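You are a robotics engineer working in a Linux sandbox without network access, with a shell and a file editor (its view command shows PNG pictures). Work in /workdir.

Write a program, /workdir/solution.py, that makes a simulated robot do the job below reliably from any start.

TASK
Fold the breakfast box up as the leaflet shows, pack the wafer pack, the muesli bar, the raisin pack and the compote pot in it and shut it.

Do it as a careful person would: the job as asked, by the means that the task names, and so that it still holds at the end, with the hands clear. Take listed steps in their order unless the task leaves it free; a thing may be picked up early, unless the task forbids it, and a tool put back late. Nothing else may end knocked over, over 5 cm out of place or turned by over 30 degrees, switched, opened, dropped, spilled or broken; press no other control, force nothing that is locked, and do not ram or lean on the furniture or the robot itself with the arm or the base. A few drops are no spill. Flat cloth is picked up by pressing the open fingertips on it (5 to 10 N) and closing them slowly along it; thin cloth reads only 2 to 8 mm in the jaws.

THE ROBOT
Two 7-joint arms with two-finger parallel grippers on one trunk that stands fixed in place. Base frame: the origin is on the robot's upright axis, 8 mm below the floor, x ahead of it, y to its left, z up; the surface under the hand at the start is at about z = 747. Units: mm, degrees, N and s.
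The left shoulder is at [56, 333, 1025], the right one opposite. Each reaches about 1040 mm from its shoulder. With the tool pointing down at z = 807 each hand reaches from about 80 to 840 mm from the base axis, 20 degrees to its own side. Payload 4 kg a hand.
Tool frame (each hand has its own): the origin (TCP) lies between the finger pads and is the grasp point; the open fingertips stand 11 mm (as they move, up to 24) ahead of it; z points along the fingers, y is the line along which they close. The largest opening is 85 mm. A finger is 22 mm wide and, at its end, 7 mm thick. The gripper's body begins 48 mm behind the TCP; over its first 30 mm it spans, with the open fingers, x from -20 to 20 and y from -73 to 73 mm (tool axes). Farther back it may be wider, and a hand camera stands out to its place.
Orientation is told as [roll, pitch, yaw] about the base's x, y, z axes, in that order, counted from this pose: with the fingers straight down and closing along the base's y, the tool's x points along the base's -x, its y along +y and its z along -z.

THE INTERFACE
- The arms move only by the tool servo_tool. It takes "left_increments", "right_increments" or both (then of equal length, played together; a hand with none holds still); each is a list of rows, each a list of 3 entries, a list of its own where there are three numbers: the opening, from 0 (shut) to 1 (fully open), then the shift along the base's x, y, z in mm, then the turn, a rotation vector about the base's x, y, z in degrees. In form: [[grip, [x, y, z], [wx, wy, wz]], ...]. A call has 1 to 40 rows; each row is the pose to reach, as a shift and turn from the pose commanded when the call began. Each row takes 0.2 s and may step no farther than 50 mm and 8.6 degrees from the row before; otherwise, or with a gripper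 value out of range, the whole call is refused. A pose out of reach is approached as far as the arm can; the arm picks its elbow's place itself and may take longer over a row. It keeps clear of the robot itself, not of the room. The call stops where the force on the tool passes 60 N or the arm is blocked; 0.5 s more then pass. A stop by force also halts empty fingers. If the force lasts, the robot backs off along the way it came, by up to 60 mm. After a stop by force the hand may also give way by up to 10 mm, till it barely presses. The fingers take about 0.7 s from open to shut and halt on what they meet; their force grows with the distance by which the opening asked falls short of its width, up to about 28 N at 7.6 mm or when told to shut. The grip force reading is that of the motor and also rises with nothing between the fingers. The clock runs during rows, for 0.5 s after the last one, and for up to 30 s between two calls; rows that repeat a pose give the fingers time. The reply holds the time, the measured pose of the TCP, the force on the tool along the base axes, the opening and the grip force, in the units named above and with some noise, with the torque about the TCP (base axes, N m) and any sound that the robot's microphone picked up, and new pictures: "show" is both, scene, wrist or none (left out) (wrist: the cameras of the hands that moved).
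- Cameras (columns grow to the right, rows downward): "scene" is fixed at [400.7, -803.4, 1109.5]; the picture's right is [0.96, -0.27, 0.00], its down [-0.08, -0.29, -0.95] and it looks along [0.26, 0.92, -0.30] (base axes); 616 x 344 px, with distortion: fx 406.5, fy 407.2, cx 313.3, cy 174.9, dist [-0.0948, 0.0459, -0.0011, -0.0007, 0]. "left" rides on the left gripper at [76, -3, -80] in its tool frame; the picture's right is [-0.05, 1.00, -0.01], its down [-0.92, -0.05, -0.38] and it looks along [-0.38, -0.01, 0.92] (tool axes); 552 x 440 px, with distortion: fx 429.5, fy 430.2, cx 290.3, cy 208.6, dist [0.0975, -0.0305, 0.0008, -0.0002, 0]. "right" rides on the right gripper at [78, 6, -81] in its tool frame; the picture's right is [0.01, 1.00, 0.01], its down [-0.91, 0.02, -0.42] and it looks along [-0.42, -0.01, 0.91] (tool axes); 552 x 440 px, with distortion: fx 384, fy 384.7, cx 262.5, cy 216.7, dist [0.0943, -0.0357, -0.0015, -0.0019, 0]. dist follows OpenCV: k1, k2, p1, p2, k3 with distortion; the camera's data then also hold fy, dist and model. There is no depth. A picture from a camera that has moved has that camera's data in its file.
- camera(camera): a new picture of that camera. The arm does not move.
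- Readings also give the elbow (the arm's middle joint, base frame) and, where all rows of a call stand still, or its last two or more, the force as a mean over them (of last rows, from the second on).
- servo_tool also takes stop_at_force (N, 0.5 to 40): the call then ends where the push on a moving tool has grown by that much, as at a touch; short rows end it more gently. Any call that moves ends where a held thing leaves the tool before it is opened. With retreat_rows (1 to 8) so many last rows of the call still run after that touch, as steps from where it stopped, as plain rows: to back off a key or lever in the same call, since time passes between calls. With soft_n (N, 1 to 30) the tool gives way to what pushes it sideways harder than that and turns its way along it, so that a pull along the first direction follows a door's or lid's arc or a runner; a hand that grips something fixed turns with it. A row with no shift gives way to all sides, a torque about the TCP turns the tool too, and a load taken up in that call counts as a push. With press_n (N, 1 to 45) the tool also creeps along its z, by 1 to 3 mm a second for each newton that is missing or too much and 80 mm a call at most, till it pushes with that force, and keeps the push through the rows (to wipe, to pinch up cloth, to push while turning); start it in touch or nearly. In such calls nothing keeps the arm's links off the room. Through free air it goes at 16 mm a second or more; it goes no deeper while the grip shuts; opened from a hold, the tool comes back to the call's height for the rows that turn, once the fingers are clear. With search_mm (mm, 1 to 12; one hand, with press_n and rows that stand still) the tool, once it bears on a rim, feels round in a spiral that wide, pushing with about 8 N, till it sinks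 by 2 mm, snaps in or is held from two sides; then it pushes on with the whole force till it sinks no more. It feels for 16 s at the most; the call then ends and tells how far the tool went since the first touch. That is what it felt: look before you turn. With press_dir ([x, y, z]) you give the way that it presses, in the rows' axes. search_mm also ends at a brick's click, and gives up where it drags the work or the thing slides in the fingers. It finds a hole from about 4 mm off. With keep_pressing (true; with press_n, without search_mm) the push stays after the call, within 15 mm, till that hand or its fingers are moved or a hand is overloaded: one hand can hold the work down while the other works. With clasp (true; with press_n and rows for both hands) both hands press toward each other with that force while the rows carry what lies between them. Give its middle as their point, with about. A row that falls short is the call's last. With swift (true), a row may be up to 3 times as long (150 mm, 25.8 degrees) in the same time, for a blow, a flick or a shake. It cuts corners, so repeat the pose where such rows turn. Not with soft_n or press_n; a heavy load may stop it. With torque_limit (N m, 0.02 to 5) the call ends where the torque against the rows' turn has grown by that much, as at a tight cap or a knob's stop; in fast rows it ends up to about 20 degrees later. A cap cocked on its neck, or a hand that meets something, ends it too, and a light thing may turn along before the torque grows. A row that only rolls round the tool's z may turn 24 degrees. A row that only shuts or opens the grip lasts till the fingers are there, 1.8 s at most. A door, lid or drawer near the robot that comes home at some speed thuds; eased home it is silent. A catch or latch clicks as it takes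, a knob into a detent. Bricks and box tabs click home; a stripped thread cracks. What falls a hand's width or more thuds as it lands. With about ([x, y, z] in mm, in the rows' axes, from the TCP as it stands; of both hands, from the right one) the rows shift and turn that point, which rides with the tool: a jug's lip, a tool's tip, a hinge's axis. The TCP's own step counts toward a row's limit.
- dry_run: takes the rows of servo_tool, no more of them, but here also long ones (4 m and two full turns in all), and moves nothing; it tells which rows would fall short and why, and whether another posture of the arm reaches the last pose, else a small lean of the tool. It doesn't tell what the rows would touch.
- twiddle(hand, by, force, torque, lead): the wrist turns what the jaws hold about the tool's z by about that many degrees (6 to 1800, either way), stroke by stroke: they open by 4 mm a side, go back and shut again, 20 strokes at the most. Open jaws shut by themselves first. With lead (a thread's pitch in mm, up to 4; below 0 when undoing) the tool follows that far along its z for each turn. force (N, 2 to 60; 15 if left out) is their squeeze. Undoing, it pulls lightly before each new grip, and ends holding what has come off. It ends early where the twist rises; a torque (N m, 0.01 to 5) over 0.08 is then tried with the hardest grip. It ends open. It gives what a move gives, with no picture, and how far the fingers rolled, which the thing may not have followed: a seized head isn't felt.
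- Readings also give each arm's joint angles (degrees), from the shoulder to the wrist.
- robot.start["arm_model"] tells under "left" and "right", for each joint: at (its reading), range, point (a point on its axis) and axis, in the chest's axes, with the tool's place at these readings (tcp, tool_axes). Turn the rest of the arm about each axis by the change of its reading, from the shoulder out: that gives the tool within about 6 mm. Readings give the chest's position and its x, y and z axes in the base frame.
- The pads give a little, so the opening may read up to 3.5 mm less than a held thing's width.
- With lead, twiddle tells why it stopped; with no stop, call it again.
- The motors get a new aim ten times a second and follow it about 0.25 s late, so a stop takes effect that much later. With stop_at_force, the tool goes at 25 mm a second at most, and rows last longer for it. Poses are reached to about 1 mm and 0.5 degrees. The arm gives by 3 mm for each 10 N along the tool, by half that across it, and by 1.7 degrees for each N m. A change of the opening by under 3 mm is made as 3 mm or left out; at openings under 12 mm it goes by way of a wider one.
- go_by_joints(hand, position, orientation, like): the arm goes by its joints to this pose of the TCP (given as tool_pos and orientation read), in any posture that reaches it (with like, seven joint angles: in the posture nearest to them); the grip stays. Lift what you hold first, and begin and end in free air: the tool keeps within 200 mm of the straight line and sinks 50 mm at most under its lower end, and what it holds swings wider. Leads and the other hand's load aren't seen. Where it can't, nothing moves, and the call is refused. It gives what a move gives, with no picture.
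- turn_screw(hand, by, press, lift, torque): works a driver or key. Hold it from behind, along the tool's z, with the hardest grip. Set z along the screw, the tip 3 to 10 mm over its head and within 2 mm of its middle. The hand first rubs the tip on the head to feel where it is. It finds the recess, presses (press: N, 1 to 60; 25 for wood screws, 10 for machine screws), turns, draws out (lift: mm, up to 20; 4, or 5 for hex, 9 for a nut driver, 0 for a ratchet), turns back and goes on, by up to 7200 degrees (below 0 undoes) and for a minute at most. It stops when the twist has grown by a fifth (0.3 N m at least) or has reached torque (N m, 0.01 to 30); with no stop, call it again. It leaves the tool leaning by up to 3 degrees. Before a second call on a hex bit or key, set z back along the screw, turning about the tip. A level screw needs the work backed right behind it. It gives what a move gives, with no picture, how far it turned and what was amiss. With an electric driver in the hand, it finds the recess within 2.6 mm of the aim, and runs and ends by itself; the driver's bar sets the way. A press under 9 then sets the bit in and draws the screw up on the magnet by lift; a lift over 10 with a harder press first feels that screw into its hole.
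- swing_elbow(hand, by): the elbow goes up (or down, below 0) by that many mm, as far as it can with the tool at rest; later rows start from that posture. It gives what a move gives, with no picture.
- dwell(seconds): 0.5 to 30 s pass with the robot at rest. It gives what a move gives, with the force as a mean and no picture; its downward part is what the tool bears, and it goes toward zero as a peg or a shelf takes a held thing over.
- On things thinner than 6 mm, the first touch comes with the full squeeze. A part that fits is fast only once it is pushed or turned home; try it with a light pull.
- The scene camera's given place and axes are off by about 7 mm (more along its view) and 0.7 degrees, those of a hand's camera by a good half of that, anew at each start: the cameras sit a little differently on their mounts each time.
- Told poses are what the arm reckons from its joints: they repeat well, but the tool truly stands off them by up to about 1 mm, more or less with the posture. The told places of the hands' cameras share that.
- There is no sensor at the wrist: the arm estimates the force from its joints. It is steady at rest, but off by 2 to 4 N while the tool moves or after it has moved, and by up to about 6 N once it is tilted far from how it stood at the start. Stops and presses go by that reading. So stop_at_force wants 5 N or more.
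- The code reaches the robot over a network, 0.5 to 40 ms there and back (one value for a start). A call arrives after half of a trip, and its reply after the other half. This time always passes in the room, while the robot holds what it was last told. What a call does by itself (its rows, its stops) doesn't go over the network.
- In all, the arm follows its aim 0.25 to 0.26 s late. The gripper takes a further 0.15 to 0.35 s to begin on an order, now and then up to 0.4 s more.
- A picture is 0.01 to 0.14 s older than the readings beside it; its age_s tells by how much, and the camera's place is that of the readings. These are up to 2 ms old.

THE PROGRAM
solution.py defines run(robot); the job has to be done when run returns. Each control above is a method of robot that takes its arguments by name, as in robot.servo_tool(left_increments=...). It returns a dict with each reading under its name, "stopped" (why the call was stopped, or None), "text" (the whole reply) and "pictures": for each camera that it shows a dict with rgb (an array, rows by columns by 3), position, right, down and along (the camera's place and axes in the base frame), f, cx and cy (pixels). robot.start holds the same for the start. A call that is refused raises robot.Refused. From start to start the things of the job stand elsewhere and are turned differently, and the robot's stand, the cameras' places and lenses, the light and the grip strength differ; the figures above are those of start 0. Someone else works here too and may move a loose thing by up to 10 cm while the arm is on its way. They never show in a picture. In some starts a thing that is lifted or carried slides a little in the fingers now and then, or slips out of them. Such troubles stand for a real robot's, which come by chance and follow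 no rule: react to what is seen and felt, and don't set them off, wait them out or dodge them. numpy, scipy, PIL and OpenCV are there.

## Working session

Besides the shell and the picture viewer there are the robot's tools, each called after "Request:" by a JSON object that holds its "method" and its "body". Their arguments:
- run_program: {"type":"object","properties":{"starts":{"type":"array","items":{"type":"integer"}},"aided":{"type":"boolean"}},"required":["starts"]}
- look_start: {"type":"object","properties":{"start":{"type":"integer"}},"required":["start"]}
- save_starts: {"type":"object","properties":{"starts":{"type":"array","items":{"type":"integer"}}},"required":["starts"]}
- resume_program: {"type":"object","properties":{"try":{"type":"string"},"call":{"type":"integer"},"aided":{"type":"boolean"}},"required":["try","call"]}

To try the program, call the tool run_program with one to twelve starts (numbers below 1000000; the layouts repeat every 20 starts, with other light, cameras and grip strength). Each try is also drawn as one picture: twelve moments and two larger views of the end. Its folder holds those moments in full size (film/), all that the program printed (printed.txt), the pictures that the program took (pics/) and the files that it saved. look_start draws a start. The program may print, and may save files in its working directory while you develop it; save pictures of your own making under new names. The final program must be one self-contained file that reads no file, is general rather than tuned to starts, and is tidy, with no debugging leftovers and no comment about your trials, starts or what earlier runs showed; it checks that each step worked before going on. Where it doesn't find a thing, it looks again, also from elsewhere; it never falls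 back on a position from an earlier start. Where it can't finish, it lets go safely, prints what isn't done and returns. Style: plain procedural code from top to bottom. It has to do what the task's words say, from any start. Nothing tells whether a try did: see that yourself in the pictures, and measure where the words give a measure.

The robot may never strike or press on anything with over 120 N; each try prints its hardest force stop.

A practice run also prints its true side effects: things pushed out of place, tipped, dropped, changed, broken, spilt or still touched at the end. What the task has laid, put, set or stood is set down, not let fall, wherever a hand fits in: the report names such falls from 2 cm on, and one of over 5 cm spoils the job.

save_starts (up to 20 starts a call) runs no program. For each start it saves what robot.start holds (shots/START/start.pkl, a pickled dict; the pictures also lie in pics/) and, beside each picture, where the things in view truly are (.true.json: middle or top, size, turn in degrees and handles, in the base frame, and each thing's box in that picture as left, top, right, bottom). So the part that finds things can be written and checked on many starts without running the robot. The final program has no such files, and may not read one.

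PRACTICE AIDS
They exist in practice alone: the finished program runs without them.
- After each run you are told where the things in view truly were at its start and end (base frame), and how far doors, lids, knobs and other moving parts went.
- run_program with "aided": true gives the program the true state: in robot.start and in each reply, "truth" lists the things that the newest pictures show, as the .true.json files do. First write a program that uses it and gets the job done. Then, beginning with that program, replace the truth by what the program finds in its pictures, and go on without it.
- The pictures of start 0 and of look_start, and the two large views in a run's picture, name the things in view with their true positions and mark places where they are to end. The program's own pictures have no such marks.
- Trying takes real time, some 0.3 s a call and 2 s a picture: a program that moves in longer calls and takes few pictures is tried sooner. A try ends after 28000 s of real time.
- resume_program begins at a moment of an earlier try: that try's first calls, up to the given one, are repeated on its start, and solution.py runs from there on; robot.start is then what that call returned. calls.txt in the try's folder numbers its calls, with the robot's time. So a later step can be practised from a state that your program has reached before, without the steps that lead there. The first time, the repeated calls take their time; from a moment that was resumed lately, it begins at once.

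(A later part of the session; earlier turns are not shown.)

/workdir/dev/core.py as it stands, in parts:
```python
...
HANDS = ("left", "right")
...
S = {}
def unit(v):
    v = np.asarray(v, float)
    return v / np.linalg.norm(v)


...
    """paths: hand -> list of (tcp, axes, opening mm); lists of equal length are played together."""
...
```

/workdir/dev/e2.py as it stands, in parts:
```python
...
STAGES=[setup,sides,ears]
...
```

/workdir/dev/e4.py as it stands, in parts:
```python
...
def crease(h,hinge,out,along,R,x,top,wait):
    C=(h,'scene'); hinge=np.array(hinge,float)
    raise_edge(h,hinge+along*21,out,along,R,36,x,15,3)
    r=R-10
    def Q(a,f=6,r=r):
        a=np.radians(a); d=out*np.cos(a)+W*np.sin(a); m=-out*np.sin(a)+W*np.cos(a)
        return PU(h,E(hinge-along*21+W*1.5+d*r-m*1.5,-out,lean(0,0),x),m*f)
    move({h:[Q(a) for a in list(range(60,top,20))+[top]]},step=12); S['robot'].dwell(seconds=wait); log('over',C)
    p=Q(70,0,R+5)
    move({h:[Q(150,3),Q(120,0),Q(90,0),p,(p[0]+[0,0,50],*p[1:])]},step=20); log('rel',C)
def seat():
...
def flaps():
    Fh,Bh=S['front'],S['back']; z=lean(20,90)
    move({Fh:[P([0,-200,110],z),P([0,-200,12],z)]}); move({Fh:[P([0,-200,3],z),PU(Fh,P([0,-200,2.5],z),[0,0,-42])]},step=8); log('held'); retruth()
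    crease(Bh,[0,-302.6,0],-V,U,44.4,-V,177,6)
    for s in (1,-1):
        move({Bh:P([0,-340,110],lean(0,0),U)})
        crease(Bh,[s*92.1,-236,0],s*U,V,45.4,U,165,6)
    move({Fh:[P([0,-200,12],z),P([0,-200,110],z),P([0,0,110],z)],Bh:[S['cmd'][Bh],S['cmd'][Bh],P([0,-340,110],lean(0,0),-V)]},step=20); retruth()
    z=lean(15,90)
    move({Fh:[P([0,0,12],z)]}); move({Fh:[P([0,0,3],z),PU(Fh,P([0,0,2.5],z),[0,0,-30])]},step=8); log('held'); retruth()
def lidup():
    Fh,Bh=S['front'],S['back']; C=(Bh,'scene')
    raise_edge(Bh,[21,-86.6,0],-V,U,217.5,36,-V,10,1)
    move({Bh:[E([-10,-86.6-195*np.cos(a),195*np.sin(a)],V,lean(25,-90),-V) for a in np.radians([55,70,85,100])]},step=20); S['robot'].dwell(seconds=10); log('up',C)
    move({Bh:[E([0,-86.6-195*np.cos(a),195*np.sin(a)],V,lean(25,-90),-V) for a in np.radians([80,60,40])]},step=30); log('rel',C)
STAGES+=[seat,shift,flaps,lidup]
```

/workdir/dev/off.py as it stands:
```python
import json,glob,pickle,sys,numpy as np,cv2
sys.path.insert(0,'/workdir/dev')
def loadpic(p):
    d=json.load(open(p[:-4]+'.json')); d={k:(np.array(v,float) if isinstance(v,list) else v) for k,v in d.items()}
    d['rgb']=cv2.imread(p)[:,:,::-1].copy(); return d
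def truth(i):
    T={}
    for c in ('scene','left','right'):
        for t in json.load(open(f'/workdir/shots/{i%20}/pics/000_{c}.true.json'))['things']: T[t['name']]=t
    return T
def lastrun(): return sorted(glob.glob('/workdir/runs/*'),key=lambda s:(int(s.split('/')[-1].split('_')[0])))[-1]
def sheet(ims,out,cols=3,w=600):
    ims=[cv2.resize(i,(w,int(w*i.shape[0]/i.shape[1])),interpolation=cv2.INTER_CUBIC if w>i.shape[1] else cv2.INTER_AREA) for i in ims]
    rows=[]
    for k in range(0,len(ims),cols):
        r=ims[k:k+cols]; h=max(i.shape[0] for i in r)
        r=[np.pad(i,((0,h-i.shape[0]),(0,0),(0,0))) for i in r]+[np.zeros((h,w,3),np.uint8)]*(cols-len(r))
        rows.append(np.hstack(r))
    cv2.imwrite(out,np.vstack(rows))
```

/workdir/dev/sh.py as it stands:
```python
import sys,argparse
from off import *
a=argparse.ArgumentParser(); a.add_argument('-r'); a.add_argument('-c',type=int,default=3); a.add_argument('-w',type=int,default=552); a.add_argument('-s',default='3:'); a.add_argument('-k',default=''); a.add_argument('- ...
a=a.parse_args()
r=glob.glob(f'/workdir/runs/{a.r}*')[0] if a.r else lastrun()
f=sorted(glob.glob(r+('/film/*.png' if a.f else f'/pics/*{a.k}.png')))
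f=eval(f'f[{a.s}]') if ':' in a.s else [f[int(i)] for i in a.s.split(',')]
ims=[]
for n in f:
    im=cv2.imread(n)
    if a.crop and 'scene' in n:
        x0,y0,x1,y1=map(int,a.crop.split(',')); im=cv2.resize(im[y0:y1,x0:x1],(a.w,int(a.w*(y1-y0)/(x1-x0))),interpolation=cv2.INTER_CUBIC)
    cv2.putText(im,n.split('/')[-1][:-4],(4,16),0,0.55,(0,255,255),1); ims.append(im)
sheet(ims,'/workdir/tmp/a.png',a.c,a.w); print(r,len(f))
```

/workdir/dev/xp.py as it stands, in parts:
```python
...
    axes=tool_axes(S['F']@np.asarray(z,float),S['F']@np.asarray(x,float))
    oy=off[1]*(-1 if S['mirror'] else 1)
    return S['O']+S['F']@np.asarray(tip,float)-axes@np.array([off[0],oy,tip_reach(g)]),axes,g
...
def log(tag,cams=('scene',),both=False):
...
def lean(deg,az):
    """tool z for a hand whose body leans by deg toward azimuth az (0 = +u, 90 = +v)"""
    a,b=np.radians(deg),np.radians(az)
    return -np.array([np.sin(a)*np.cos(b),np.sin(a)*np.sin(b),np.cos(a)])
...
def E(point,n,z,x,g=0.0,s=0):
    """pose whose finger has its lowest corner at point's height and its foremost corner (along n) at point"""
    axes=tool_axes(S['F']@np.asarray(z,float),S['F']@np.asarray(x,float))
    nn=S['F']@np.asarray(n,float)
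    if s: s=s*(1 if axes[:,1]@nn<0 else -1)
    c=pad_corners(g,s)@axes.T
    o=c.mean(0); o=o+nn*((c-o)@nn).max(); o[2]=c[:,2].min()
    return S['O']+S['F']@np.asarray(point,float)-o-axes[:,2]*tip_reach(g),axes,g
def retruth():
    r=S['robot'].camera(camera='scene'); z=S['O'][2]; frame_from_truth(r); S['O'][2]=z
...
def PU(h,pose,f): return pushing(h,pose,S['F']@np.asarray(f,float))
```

Request:
{"method": "resume_program", "body": {"try": "030_start11", "call": 262, "aided": true}}

```text
start 11: the program ran to its end; ended at 362 s after 42 calls; force stops 0; side effects: none; picture: runs/031_start11/film.png
truly, at the start (base frame, mm): breakfast box middle [405.0, -5.0, 742.0], turned 174.0 degrees; wafer pack middle [370.0, 458.0, 752.0], turned -25.0 degrees; breakfast box inside top [405.0, -6.0, 743.0], turned 174.0 degrees; muesli bar middle [555.0, 366.0, 750.0], turned 61.0 degrees; raisin pack middle [431.0, -482.0, 750.0], turned 74.0 degrees; compote pot middle [517.0, -421.0, 753.0], turned 38.0 degrees; breakfast box left lid wing middle [494.0, -239.0, 742.0], turned to 0.0 degrees (shut 90.0, open 0.0); breakfast box left back ear middle [516.0, -129.0, 742.0], turned to 0.0 degrees (shut 90.0, open 0.0); breakfast box inner wall middle [422.0, 167.0, 742.0], turned to -0.0 degrees (shut 90.0, open 0.0); breakfast box wall top middle [419.0, 138.0, 742.0], turned to -0.0 degrees (shut 90.0, open 0.0); breakfast box left front ear middle [539.0, 95.0, 742.0], turned to -0.0 degrees (shut 90.0, open 0.0); breakfast box front wall middle [416.0, 108.0, 742.0], turned to -0.0 degrees (shut 90.0, open 0.0); breakfast box lid middle [383.0, -225.0, 742.0], turned to 0.0 degrees (shut 90.0, open 0.0); breakfast box back wall middle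 [394.0, -117.0, 742.0], turned to -0.0 degrees (shut 90.0, open 0.0); breakfast box left side middle [527.0, -17.0, 742.0], turned to 0.0 degrees (shut 90.0, open 0.0); breakfast box lid flap middle [372.0, -328.0, 742.0], turned to 0.0 degrees (shut 90.0, open 0.0)
truly, at the end (base frame, mm): breakfast box middle [489.0, 24.0, 742.0], turned 174.0 degrees; wafer pack middle [370.0, 458.0, 752.0], turned -25.0 degrees; breakfast box inside top [489.0, 23.0, 743.0], turned 174.0 degrees; muesli bar middle [555.0, 366.0, 750.0], turned 61.0 degrees; raisin pack middle [431.0, -482.0, 750.0], turned 74.0 degrees; breakfast box lid flap middle [482.0, -45.0, 935.0], turned to 101.4 degrees (shut 90.0, open 0.0); breakfast box lid middle [478.0, -80.0, 863.0], turned to 49.7 degrees (shut 90.0, open 0.0); breakfast box left lid wing middle [569.0, -69.0, 863.0], turned to 99.0 degrees (shut 90.0, open 0.0); breakfast box right lid wing middle [392.0, -50.0, 863.0], turned to 97.1 degrees (shut 90.0, open 0.0); breakfast box wall top middle [498.0, 108.0, 795.0], turned to 87.3 degrees (shut 90.0, open 0.0); breakfast box front wall middle [498.0, 111.0, 768.0], turned to 89.5 degrees (shut 90.0, open 0.0); breakfast box inner wall middle [498.0, 104.0, 769.0], turned to 91.9 degrees (shut 90.0, open 0.0); breakfast box back wall middle [479.0, -78.0, 762.0], turned to 50.9 degrees (shut 90.0, open 0.0); breakfast box left back ear middle [548.0, -67.0, 769.0], turned to 86.9 degrees (shut 90.0, open 0.0); breakfast box right back ear middle [413.0, -53.0, 769.0], turned to 86.9 degrees (shut 90.0, open 0.0); breakfast box left side middle [586.0, 14.0, 768.0], turned to 89.5 degrees (shut 90.0, open 0.0)
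truly, parts that move: breakfast box left lid wing turns from 90 (shut) to 0 (open) degrees: 0 at the start, 0 to 168.2 on the way, 99 at the end; breakfast box left back ear turns from 90 (shut) to 0 (open) degrees: 0 at the start, 0 to 90 on the way, 86.9 at the end; breakfast box inner wall turns from 90 (shut) to 0 (open) degrees: -0 at the start, -0 to 93 on the way, 91.9 at the end; breakfast box wall top turns from 90 (shut) to 0 (open) degrees: -0 at the start, -0 to 87.5 on the way, 87.3 at the end; breakfast box left front ear turns from 90 (shut) to 0 (open) degrees: -0 at the start, -0 to 89.6 on the way, 89.6 at the end; breakfast box front wall turns from 90 (shut) to 0 (open) degrees: -0 at the start, -0 to 89.5 on the way, 89.5 at the end; breakfast box lid turns from 90 (shut) to 0 (open) degrees: 0 at the start, 0 to 92.3 on the way, 49.7 at the end; breakfast box back wall turns from 90 (shut) to 0 (open) degrees: -0 at the start, -0.1 to 90.5 on the way, 50.9 at the end
```

```bash
cd /workdir && ./L | tail -22; python3 dev/sh.py -k scene -s 1,2,3,4,5,6,7,8,9 -c 3 -w 420 -crop 200,80,480,300
```

```text
back t=335 l[-0.4, 99.6, 28.4] F[2.0, -0.2, 1.2] o0.0 box[-1.1, 0.9, 1.5] 0
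30 t=339 r[0.2, -26.6, 181.1] F[0.8, -0.4, -0.9] o0.0 Rbe=90 Lbe=90 Bw=90 Lid=25 box[-1.7, 6.9, 1.5] 0
45 t=340 r[0.8, -1.7, 152.6] F[0.8, -1.0, 0.3] o0.0 Lid=41 box[-1.8, 7.9, 1.5] 0
60 t=342 r[0.3, 19.5, 123.2] F[1.4, -0.2, 0.4] o0.0 Lid=57 box[-1.8, 7.9, 1.5] 0
70 t=343 r[-0.3, 29.3, 101.9] F[0.4, -0.6, 0.9] o0.0 Lid=68 box[-1.8, 7.9, 1.5] 0
78 t=344 r[0.1, 34.6, 83.1] F[0.8, 0.2, 1.9] o0.0 Lid=76 box[-1.8, 7.9, 1.5] 0
85 t=345 r[0.6, 36.6, 65.5] F[0.6, 0.1, 1.8] o0.0 Lid=85 box[-1.8, 7.9, 1.5] 0
90 t=347 r[-0.9, 35.4, 50.4] F[0.1, 0.0, 9.2] o0.0 Lid=92 box[-2.7, 6.8, 1.5] 0
rel t=349 r[0.6, 29.2, 101.9] F[-0.4, -0.4, -0.8] o0.0 Bw=86 Lid=74 box[-4.5, 4.6, 1.5] 0
end t=351 l[0.7, 200.2, 128.8] F[0.5, -0.5, 1.2] o0.0 r[0.4, -99.4, 199.3] F[-0.7, -0.5, -1.4] o0.0 Rbe=87 Lbe=87 Bw=51 Lid=50 box[-4.5, 4.6, 1.5] 0
== close call 304 t=362.5
/workdir/runs/031_start11 9
```

View /workdir/tmp/a.png

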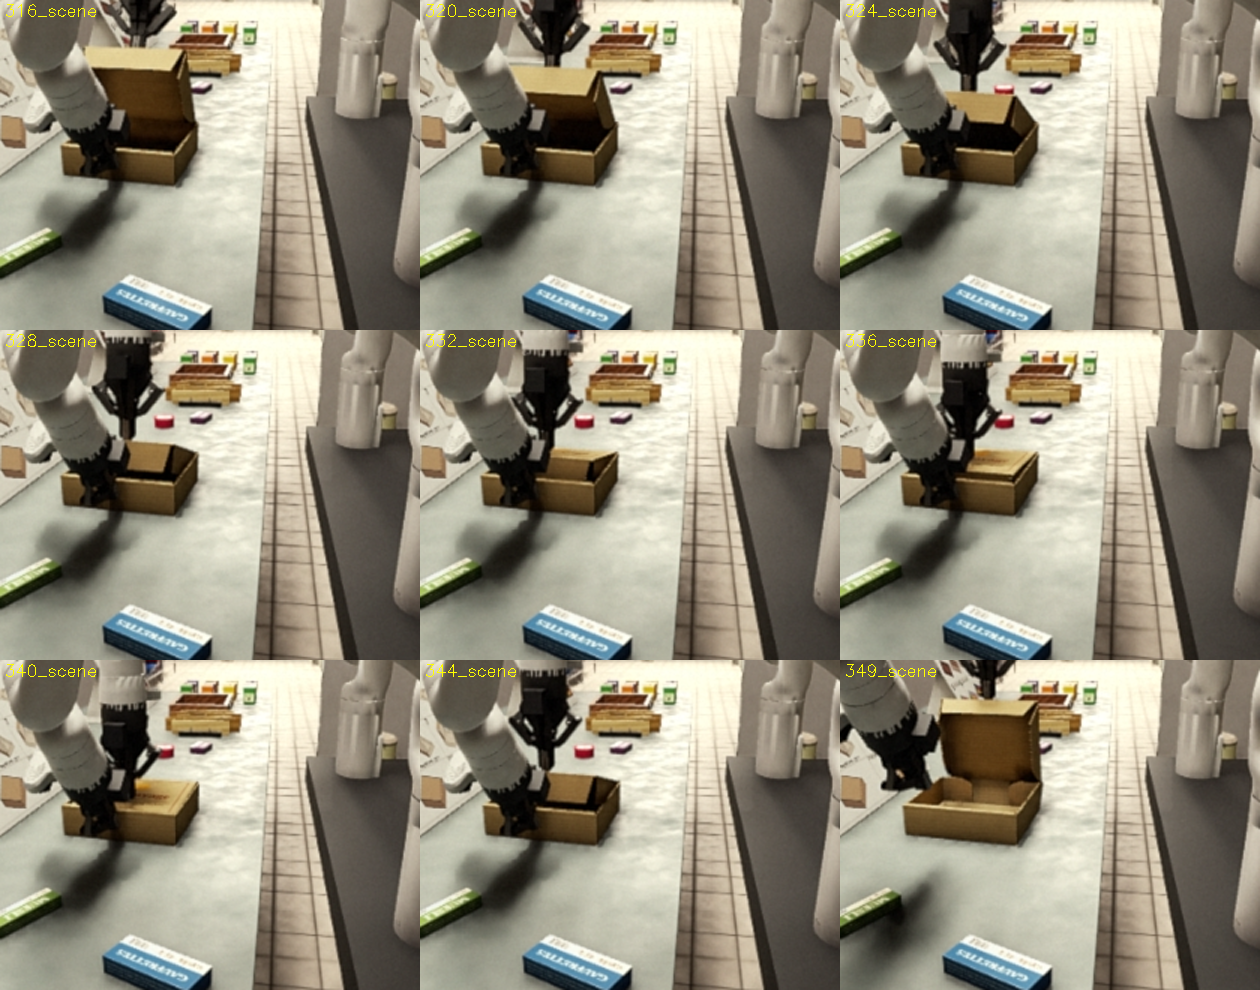

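```bash
cd /workdir && python3 - <<'E'
s=open('dev/e4.py').read()
s=s.replace("45.4,U,165,6)","45.4,U,100,0.5)").replace("move({h:[Q(150,3),Q(120,0),Q(90,0),p,","move({h:[Q(a,0) for a in range(top-25,50,-30)]+[p,").replace("p=Q(70,0,R+5)","p=Q(top*.4,0,R+5)")
a=s.index("    move({Bh:[E([-10,-86.6-195"); b=s.index("STAGES+=[seat")
s=s[:a]+'''    def Q(l,f=2,s=140,ln=25):
        l=np.radians(l); m=V*np.cos(l)-W*np.sin(l)
        return PU(Bh,E(np.array([0,-86.6,54.5])+s*(V*np.sin(l)+W*np.cos(l))-1.5*m,V,lean(ln,-90),-V),m*f)
    A=lambda a:E([-10,-86.6-195*np.cos(np.radians(a)),195*np.sin(np.radians(a))],V,lean(25,-90),-V)
    move({Bh:[A(55),A(70),A(85),Q(10),Q(28),Q(45)]},step=20); S['robot'].dwell(seconds=15); log('up',C)
    move({Bh:[Q(25),Q(5),A(80),A(60),A(50),P([0,-260,260],lean(10,-90))]},step=30); log('rel',C)
    z=lean(15,90); move({Fh:[P([0,0,12],z),P([0,10,120],z)]},step=15); retruth()
'''+s[b:]
open('dev/e4.py','w').write(s)
E
cat > dev/e5.py <<'E'
def vblock(h,s,b,l,u,back=0,g=36,f=(0,0,0),at=108):
    """finger 2 touches the lid 'at' mm from its hinge; finger 1's innermost corner is at |u|"""
    b,la=np.radians(b),np.radians(b+l-90); psi=np.radians(40)
    d=V*np.sin(la)+W*np.cos(la); m=V*np.cos(la)-W*np.sin(la)
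    hinge=np.array([0,-86.6-53*np.cos(b),1.5+53*np.sin(b)])
    z=-unit([s*np.tan(np.radians(16)),-np.tan(np.radians(back)),1])
    y=np.array([s*np.sin(psi),np.cos(psi),0]); y=unit(y-z*(y@z)); c=np.cross(y,z); c*=np.sign(c[1])
    c2=hinge+at*d-1.5*m; c2[0]=s*u-g*y[0]
    return PU(h,P(c2-11*c+y*g/2,z,c*np.sign(c[0]),g),f)
def close():
    Fh,Bh=S['front'],S['back']; C=(Bh,Fh,'scene')
    def both(steps,**k): move({h:[vblock(h,s,b,l,u,bk,g,(-s*n,0,-dn)) for b,l,u,bk,g,n,dn in steps] for h,s in ((Fh,-1),(Bh,1))},**k)
    st={h:vblock(h,s,42,15,109,15) for h,s in ((Fh,-1),(Bh,1))}
    move({Fh:P([-60,0,260]),Bh:P([100,-220,260])})
    move({h:[(p[0]+[0,0,110],*p[1:]),p] for h,p in st.items()}); log('at',C)
    both([(52,20,109,15,36,0,0),(64,26,109,12,36,0,0)],step=10); log('pushed',C)
    both([(64,26,91,12,36,7,0)],step=4); log('clasp',C)
    both([(77,30,91,8,36,7,1),(90,33,91,4,36,7,1.5)],step=8); log('33',C)
    both([(90,45,91,0,36,7,1.5)],step=6); log('45',C)
    both([(90,60,91,0,36,7,1.5)],step=6); log('60',C)
    both([(90,62,104,0,40,0,2)],step=4); log('off',C)
    both([(90,72,104,0,40,0,2),(90,80,104,0,40,0,2)],step=6); log('80',C)
    both([(90,90,104,0,40,0,5)],step=4); log('90',C)
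    S['robot'].dwell(seconds=20); log('held',C)
    move({h:(S['cmd'][h][0]+[0,0,70],*S['cmd'][h][1:]) for h in HANDS},step=5); log('rel',C)
    for i in range(2): S['robot'].dwell(seconds=15); log('end',C)
STAGES+=[close]
E
./B e2 e3 e4 e5 -r 030 shift
```

```text
try 030_start11 call 184
```

```bash
cd /workdir && ls && cat dev/core.py && cat dev/xp.py
```

```text
B
L
dev
pics
runs
shots
solution.py
start0
tmp
import re

import numpy as np
import cv2
from scipy.spatial.transform import Rotation as Rot, Slerp

HANDS = ("left", "right")
DOWN = np.diag([-1.0, 1.0, -1.0])
JOINT_GIVE = 1e-6 * np.array([0.9, 0.85, 1.6, 1.35, 2.7, 2.5, 2.5])  # rad for each N mm
S = {}


def unit(v):
    v = np.asarray(v, float)
    return v / np.linalg.norm(v)


def rot(axis, degrees):
    return Rot.from_rotvec(unit(axis) * np.radians(degrees)).as_matrix()


def told_pose(reply, hand):
    axes = Rot.from_euler("xyz", reply[hand + "_orientation"], degrees=True).as_matrix() @ DOWN
    return np.array(reply[hand + "_tool_pos"], float), axes


def begin(robot):
    S.update(robot=robot, start=robot.start, last=robot.start, cmd={})
    for h in HANDS:
        S["cmd"][h] = (*told_pose(robot.start, h), min(85.0, robot.start[h + "_opening"]))


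def resync(hand):
    S["cmd"][hand] = (*told_pose(S["last"], hand), S["cmd"][hand][2])


def between(a, b, t):
    turn = Rot.from_matrix(b[1] @ a[1].T).as_rotvec()
    return a[0] + (b[0] - a[0]) * t, Rot.from_rotvec(turn * t).as_matrix() @ a[1], a[2] + (b[2] - a[2]) * t


def move(paths, step=30.0, turn=7.0, hold=0, carrying=False, **options):
    """paths: hand -> list of (tcp, axes, opening mm); lists of equal length are played together."""
    paths = {h: (p if isinstance(p, list) else [p]) for h, p in paths.items()}
    rows = {h: [] for h in paths}
    at = {h: S["cmd"][h] for h in paths}
    for k in range(max(len(p) for p in paths.values())):
        to = {h: p[min(k, len(p) - 1)] for h, p in paths.items()}
        n = 1
        for h in paths:
            angle = np.degrees(Rot.from_matrix(to[h][1] @ at[h][1].T).magnitude())
            n = max(n, int(np.ceil(np.linalg.norm(to[h][0] - at[h][0]) / step - 1e-6)), int(np.ceil(angle / turn - 1e-6)))
        for h in paths:
            rows[h] += [between(at[h], to[h], (i + 1) / n) for i in range(n)]
        at = to
    for h in paths:
        rows[h] += [rows[h][-1]] * hold
    while any(rows.values()):
        call, before = {}, dict(S["cmd"])
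        for h in rows:
            p0, r0, _ = before[h]
            call[h + "_increments"] = [
                [float(np.clip(g / 85.0, 0, 1)), (p - p0).tolist(), np.degrees(Rot.from_matrix(r @ r0.T).as_rotvec()).tolist()]
                for p, r, g in rows[h][:40]]
        reply = S["last"] = S["robot"].servo_tool(**call, **options)
        if not reply["stopped"]:
            S["cmd"].update({h: rows[h][:40][-1] for h in rows})
            for h in rows:
                if h + " hand out of reach" in reply["text"]:
                    resync(h)
            rows = {h: rows[h][40:] for h in rows}
            continue
        row = re.search(r"row (\d+)", reply["stopped"])
        done = int(row.group(1)) - 1 if row else 0
        S["cmd"].update({h: rows[h][min(done, len(rows[h]) - 1)] for h in rows})
        for h in HANDS:
            resync(h)
        if "left the tool" not in reply["stopped"] or carrying:
            break
        left = len(rows[next(iter(rows))]) - done
        rows = {h: [rows[h][done]] + rows[h][done:] if h in rows else [before[h]] * (left + 1) for h in HANDS}
    return reply


def jump(hand, pose, like=None):
    angles = Rot.from_matrix(pose[1] @ DOWN).as_euler("xyz", degrees=True)
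    extra = {} if like is None else {"like": [float(a) for a in like]}
    S["last"] = S["robot"].go_by_joints(hand=hand, position=[float(x) for x in pose[0]], orientation=angles.tolist(), **extra)
    S["cmd"][hand] = (np.array(pose[0], float), pose[1], S["cmd"][hand][2])
    return S["last"]


def tool_axes(z, x):
    z = unit(z)
    x = unit(np.asarray(x, float) - z * np.dot(x, z))
    return np.column_stack([x, np.cross(z, x), z])


def tip_reach(opening):
    """How far the fingertips stand ahead of the TCP."""
    return 11.0 - 44.0 + np.sqrt(57.5 ** 2 - (37.0 - (85.0 - opening) / 2) ** 2)


def project(pic, points):
    axes = np.array([pic["right"], pic["down"], pic["along"]], float)
    c = (np.asarray(points, float) - np.asarray(pic["position"], float)) @ axes.T
    depth = np.maximum(c[..., 2], 1e-3)
    x, y = c[..., 0] / depth, c[..., 1] / depth
    k1, k2, p1, p2, k3 = pic.get("dist", np.zeros(5))
    r2 = np.minimum(x * x + y * y, 1.3)
    radial = 1 + r2 * (k1 + r2 * (k2 + r2 * k3))
    u = x * radial + 2 * p1 * x * y + p2 * (r2 + 2 * x * x)
    v = y * radial + p1 * (r2 + 2 * y * y) + 2 * p2 * x * y
    return np.stack([pic["f"] * u + pic["cx"], pic.get("fy", pic["f"]) * v + pic["cy"]], -1)


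def arm_frames(hand, joints):
    """TCP, tool axes, joint points and joint axes (base frame) at these joint angles."""
    start = S["start"]
    model = start["arm_model"][hand]
    chest = np.array(start["chest axes"], float).T
    turn, shift = chest, np.array(start["chest position"], float)
    points, axes = [], []
    for at, point, axis, q in zip(model["at"], np.array(model["point"]), np.array(model["axis"]), joints):
        points.append(turn @ point + shift)
        axes.append(turn @ axis)
        step = rot(axis, q - at)
        shift = shift + turn @ (point - step @ point)
        turn = turn @ step
    return turn @ np.array(model["tcp"]) + shift, turn @ np.array(model["tool_axes"]).T, np.array(points), np.array(axes)


def jacobian(tcp, points, axes):
    return np.vstack([np.cross(axes, tcp - points).T, axes.T])


def solve_arm(hand, pose, seed):
    """Joint angles near seed that reach the pose with some play in every joint, or None."""
    limits = np.array(S["start"]["arm_model"][hand]["range"], float) + [4, -4]
    limits[3, 0] = 14
    q = np.clip(np.array(seed, float), *limits.T)
    weight = np.array([1, 1, 1, 300, 300, 300.0])
    for _ in range(60):
        tcp, axes, points, joint_axes = arm_frames(hand, q)
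        error = np.r_[pose[0] - tcp, Rot.from_matrix(pose[1] @ axes.T).as_rotvec()] * weight
        if np.linalg.norm(error) < 0.5:
            return q
        jac = jacobian(tcp, points, joint_axes) * weight[:, None]
        step = np.degrees(jac.T @ np.linalg.solve(jac @ jac.T + 200 * np.eye(6), error))
        q = np.clip(q + step * min(1, 20 / np.abs(step).max()), *limits.T)
    return None


def easy_posture(hand, pose):
    """An elbow-up posture that reaches the pose, with the wrist's last joint far from its ends."""
    side = 1 if hand == "left" else -1
    shoulder = np.array(S["start"]["arm_model"][hand]["point"][1])
    wrist = pose[0] - 309 * pose[1][:, 2] - shoulder
    heading = np.degrees(np.arctan2(wrist[1], wrist[0]))
    seed = np.array([-side * (heading + 12 * side), 35, 22 * side, 75, -12 * side, 72, 0.0])
    axes = arm_frames(hand, seed)[1]
    seed[6] = np.degrees(np.arctan2(pose[1][:, 0] @ axes[:, 1], pose[1][:, 0] @ axes[:, 0])) * side
    return solve_arm(hand, pose, seed)


def pushing(hand, pose, force):
    """The pose to command so that the yielding arm stands at pose while its fingertips push with force."""
    joints = S["last"][hand + "_joint angles"]
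    solved = solve_arm(hand, pose, joints)
    tcp, _, points, axes = arm_frames(hand, joints if solved is None else solved)
    jac, along = jacobian(tcp, points, axes), pose[1][:, 2]
    load = np.r_[force, np.cross(along * tip_reach(pose[2]), force)]
    give = jac @ (JOINT_GIVE * (jac.T @ load)) + np.r_[0.31 * along * (along @ force), 9e-6 * load[3:]]
    return pose[0] + give[:3], Rot.from_rotvec(give[3:]).as_matrix() @ pose[1], pose[2]
U, V, W = np.eye(3)
SHORT={'right side':'Rs','left side':'Ls','right front ear':'Rfe','left front ear':'Lfe','right back ear':'Rbe','left back ear':'Lbe','front wall':'Fw','wall top':'Top','inner wall':'In','back wall':'Bw','lid':'Lid','right lid wing':'Rw','left lid wing':'Lw','lid flap':'Fl'}
def frame_from_truth(reply):
    T={t['name']:t for t in flat_truth(reply)}
    b=T['breakfast box']; R=rot(W,b['yaw'])
    v=-R[:,1]; mirror=v[1]<0
    u=np.cross(v,W)*(-1 if mirror else 1)
    S['F']=np.column_stack([u,v,W]); S['O']=np.array([b['centre'][0],b['centre'][1],b['centre'][2]-1.5]); S['mirror']=mirror
    S['front'],S['back']=('right','left') if mirror else ('left','right')
def flat_truth(reply):
    t=reply.get('truth',[])
    if isinstance(t,dict): t=t.get('things',t)
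    return t
def P(tip,z=(0,0,-1),x=(1,0,0),g=0.0,off=(0,0)):
    axes=tool_axes(S['F']@np.asarray(z,float),S['F']@np.asarray(x,float))
    oy=off[1]*(-1 if S['mirror'] else 1)
    return S['O']+S['F']@np.asarray(tip,float)-axes@np.array([off[0],oy,tip_reach(g)]),axes,g
def tipW(h):
    p,a=told_pose(S['last'],h); return S['F'].T@(p+a[:,2]*tip_reach(min(85,S['last'][h+'_opening']))-S['O'])
def r1(x): return np.round(x,1).tolist()
def log(tag,cams=('scene',),both=False):
    L=S['last']; s=f"{tag} t={L['time']:.0f}"
    for h in (HANDS if both else S.get('moved',HANDS)):
        s+=f" {h[0]}{r1(tipW(h))} F{r1(S['F'].T@np.array(L[h+'_contact_force']))} o{L[h+'_opening']}"
    if L['stopped']: s+=' STOP '+str(L['stopped'])[:60]
    for line in L['text'].split('\n'):
        pass
    seen={}
    for c in cams:
        for t in flat_truth(S['robot'].camera(camera=c)): seen[t['name']]=t
    for n,k in SHORT.items():
        t=seen.get('breakfast box '+n)
        if t and abs(t['now']-S.setdefault('shown',{}).get(k,0))>1.2: s+=f" {k}={t['now']:.0f}"; S['shown'][k]=t['now']
        if t: S.setdefault('ang',{})[k]=t['now']
    b=seen.get('breakfast box')
    if b:
        d=S['F'].T@(np.array(b['centre'])-S['O']); yaw=(b['yaw']-np.degrees(np.arctan2(S['F'][0,1],-S['F'][1,1]))+180)%360-180
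        s+=f" box{r1(d)} {yaw:.0f}"+(f" tilt{b['tilt']}" if b['tilt'] else '')
    open('log.txt','a').write(s+'\n')
def lean(deg,az):
    """tool z for a hand whose body leans by deg toward azimuth az (0 = +u, 90 = +v)"""
    a,b=np.radians(deg),np.radians(az)
    return -np.array([np.sin(a)*np.cos(b),np.sin(a)*np.sin(b),np.cos(a)])
def pad_corners(g,s):
    ys=(-7-g/2,7+g/2) if s==0 else (s*g/2,s*(g/2+7))
    return np.array([[x,y,0] for x in (-11,11) for y in ys],float)
def E(point,n,z,x,g=0.0,s=0):
    """pose whose finger has its lowest corner at point's height and its foremost corner (along n) at point"""
    axes=tool_axes(S['F']@np.asarray(z,float),S['F']@np.asarray(x,float))
    nn=S['F']@np.asarray(n,float)
    if s: s=s*(1 if axes[:,1]@nn<0 else -1)
    c=pad_corners(g,s)@axes.T
    o=c.mean(0); o=o+nn*((c-o)@nn).max(); o[2]=c[:,2].min()
    return S['O']+S['F']@np.asarray(point,float)-o-axes[:,2]*tip_reach(g),axes,g
def retruth():
    r=S['robot'].camera(camera='scene'); z=S['O'][2]; frame_from_truth(r); S['O'][2]=z
def note(s): open('log.txt','a').write(s+'\n')
def ang(name,cams=('scene',)):
    for c in cams:
        t=[t for t in flat_truth(S['robot'].camera(camera=c)) if t['name']=='breakfast box '+name]
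        if t: return t[0]['now']

_move=move
def move(*a,**k):
    r=_move(*a,**k); S['moved']=list(a[0])
    for l in r['text'].split('\n'):
        if 'reach' in l or 'stopped in' in l or 'heard' in l: note('   !! '+l[:150])
    import pickle
    with open('data.pkl','ab') as f:
        pickle.dump({'cmd':dict(S['cmd']),'k':k,'hands':list(a[0]),**{n:v for n,v in r.items() if n not in ('pictures','truth')}},f)
    return r
def go(hand,pose):
    return jump(hand,pose,easy_posture(hand,pose))
def PU(h,pose,f): return pushing(h,pose,S['F']@np.asarray(f,float))
```

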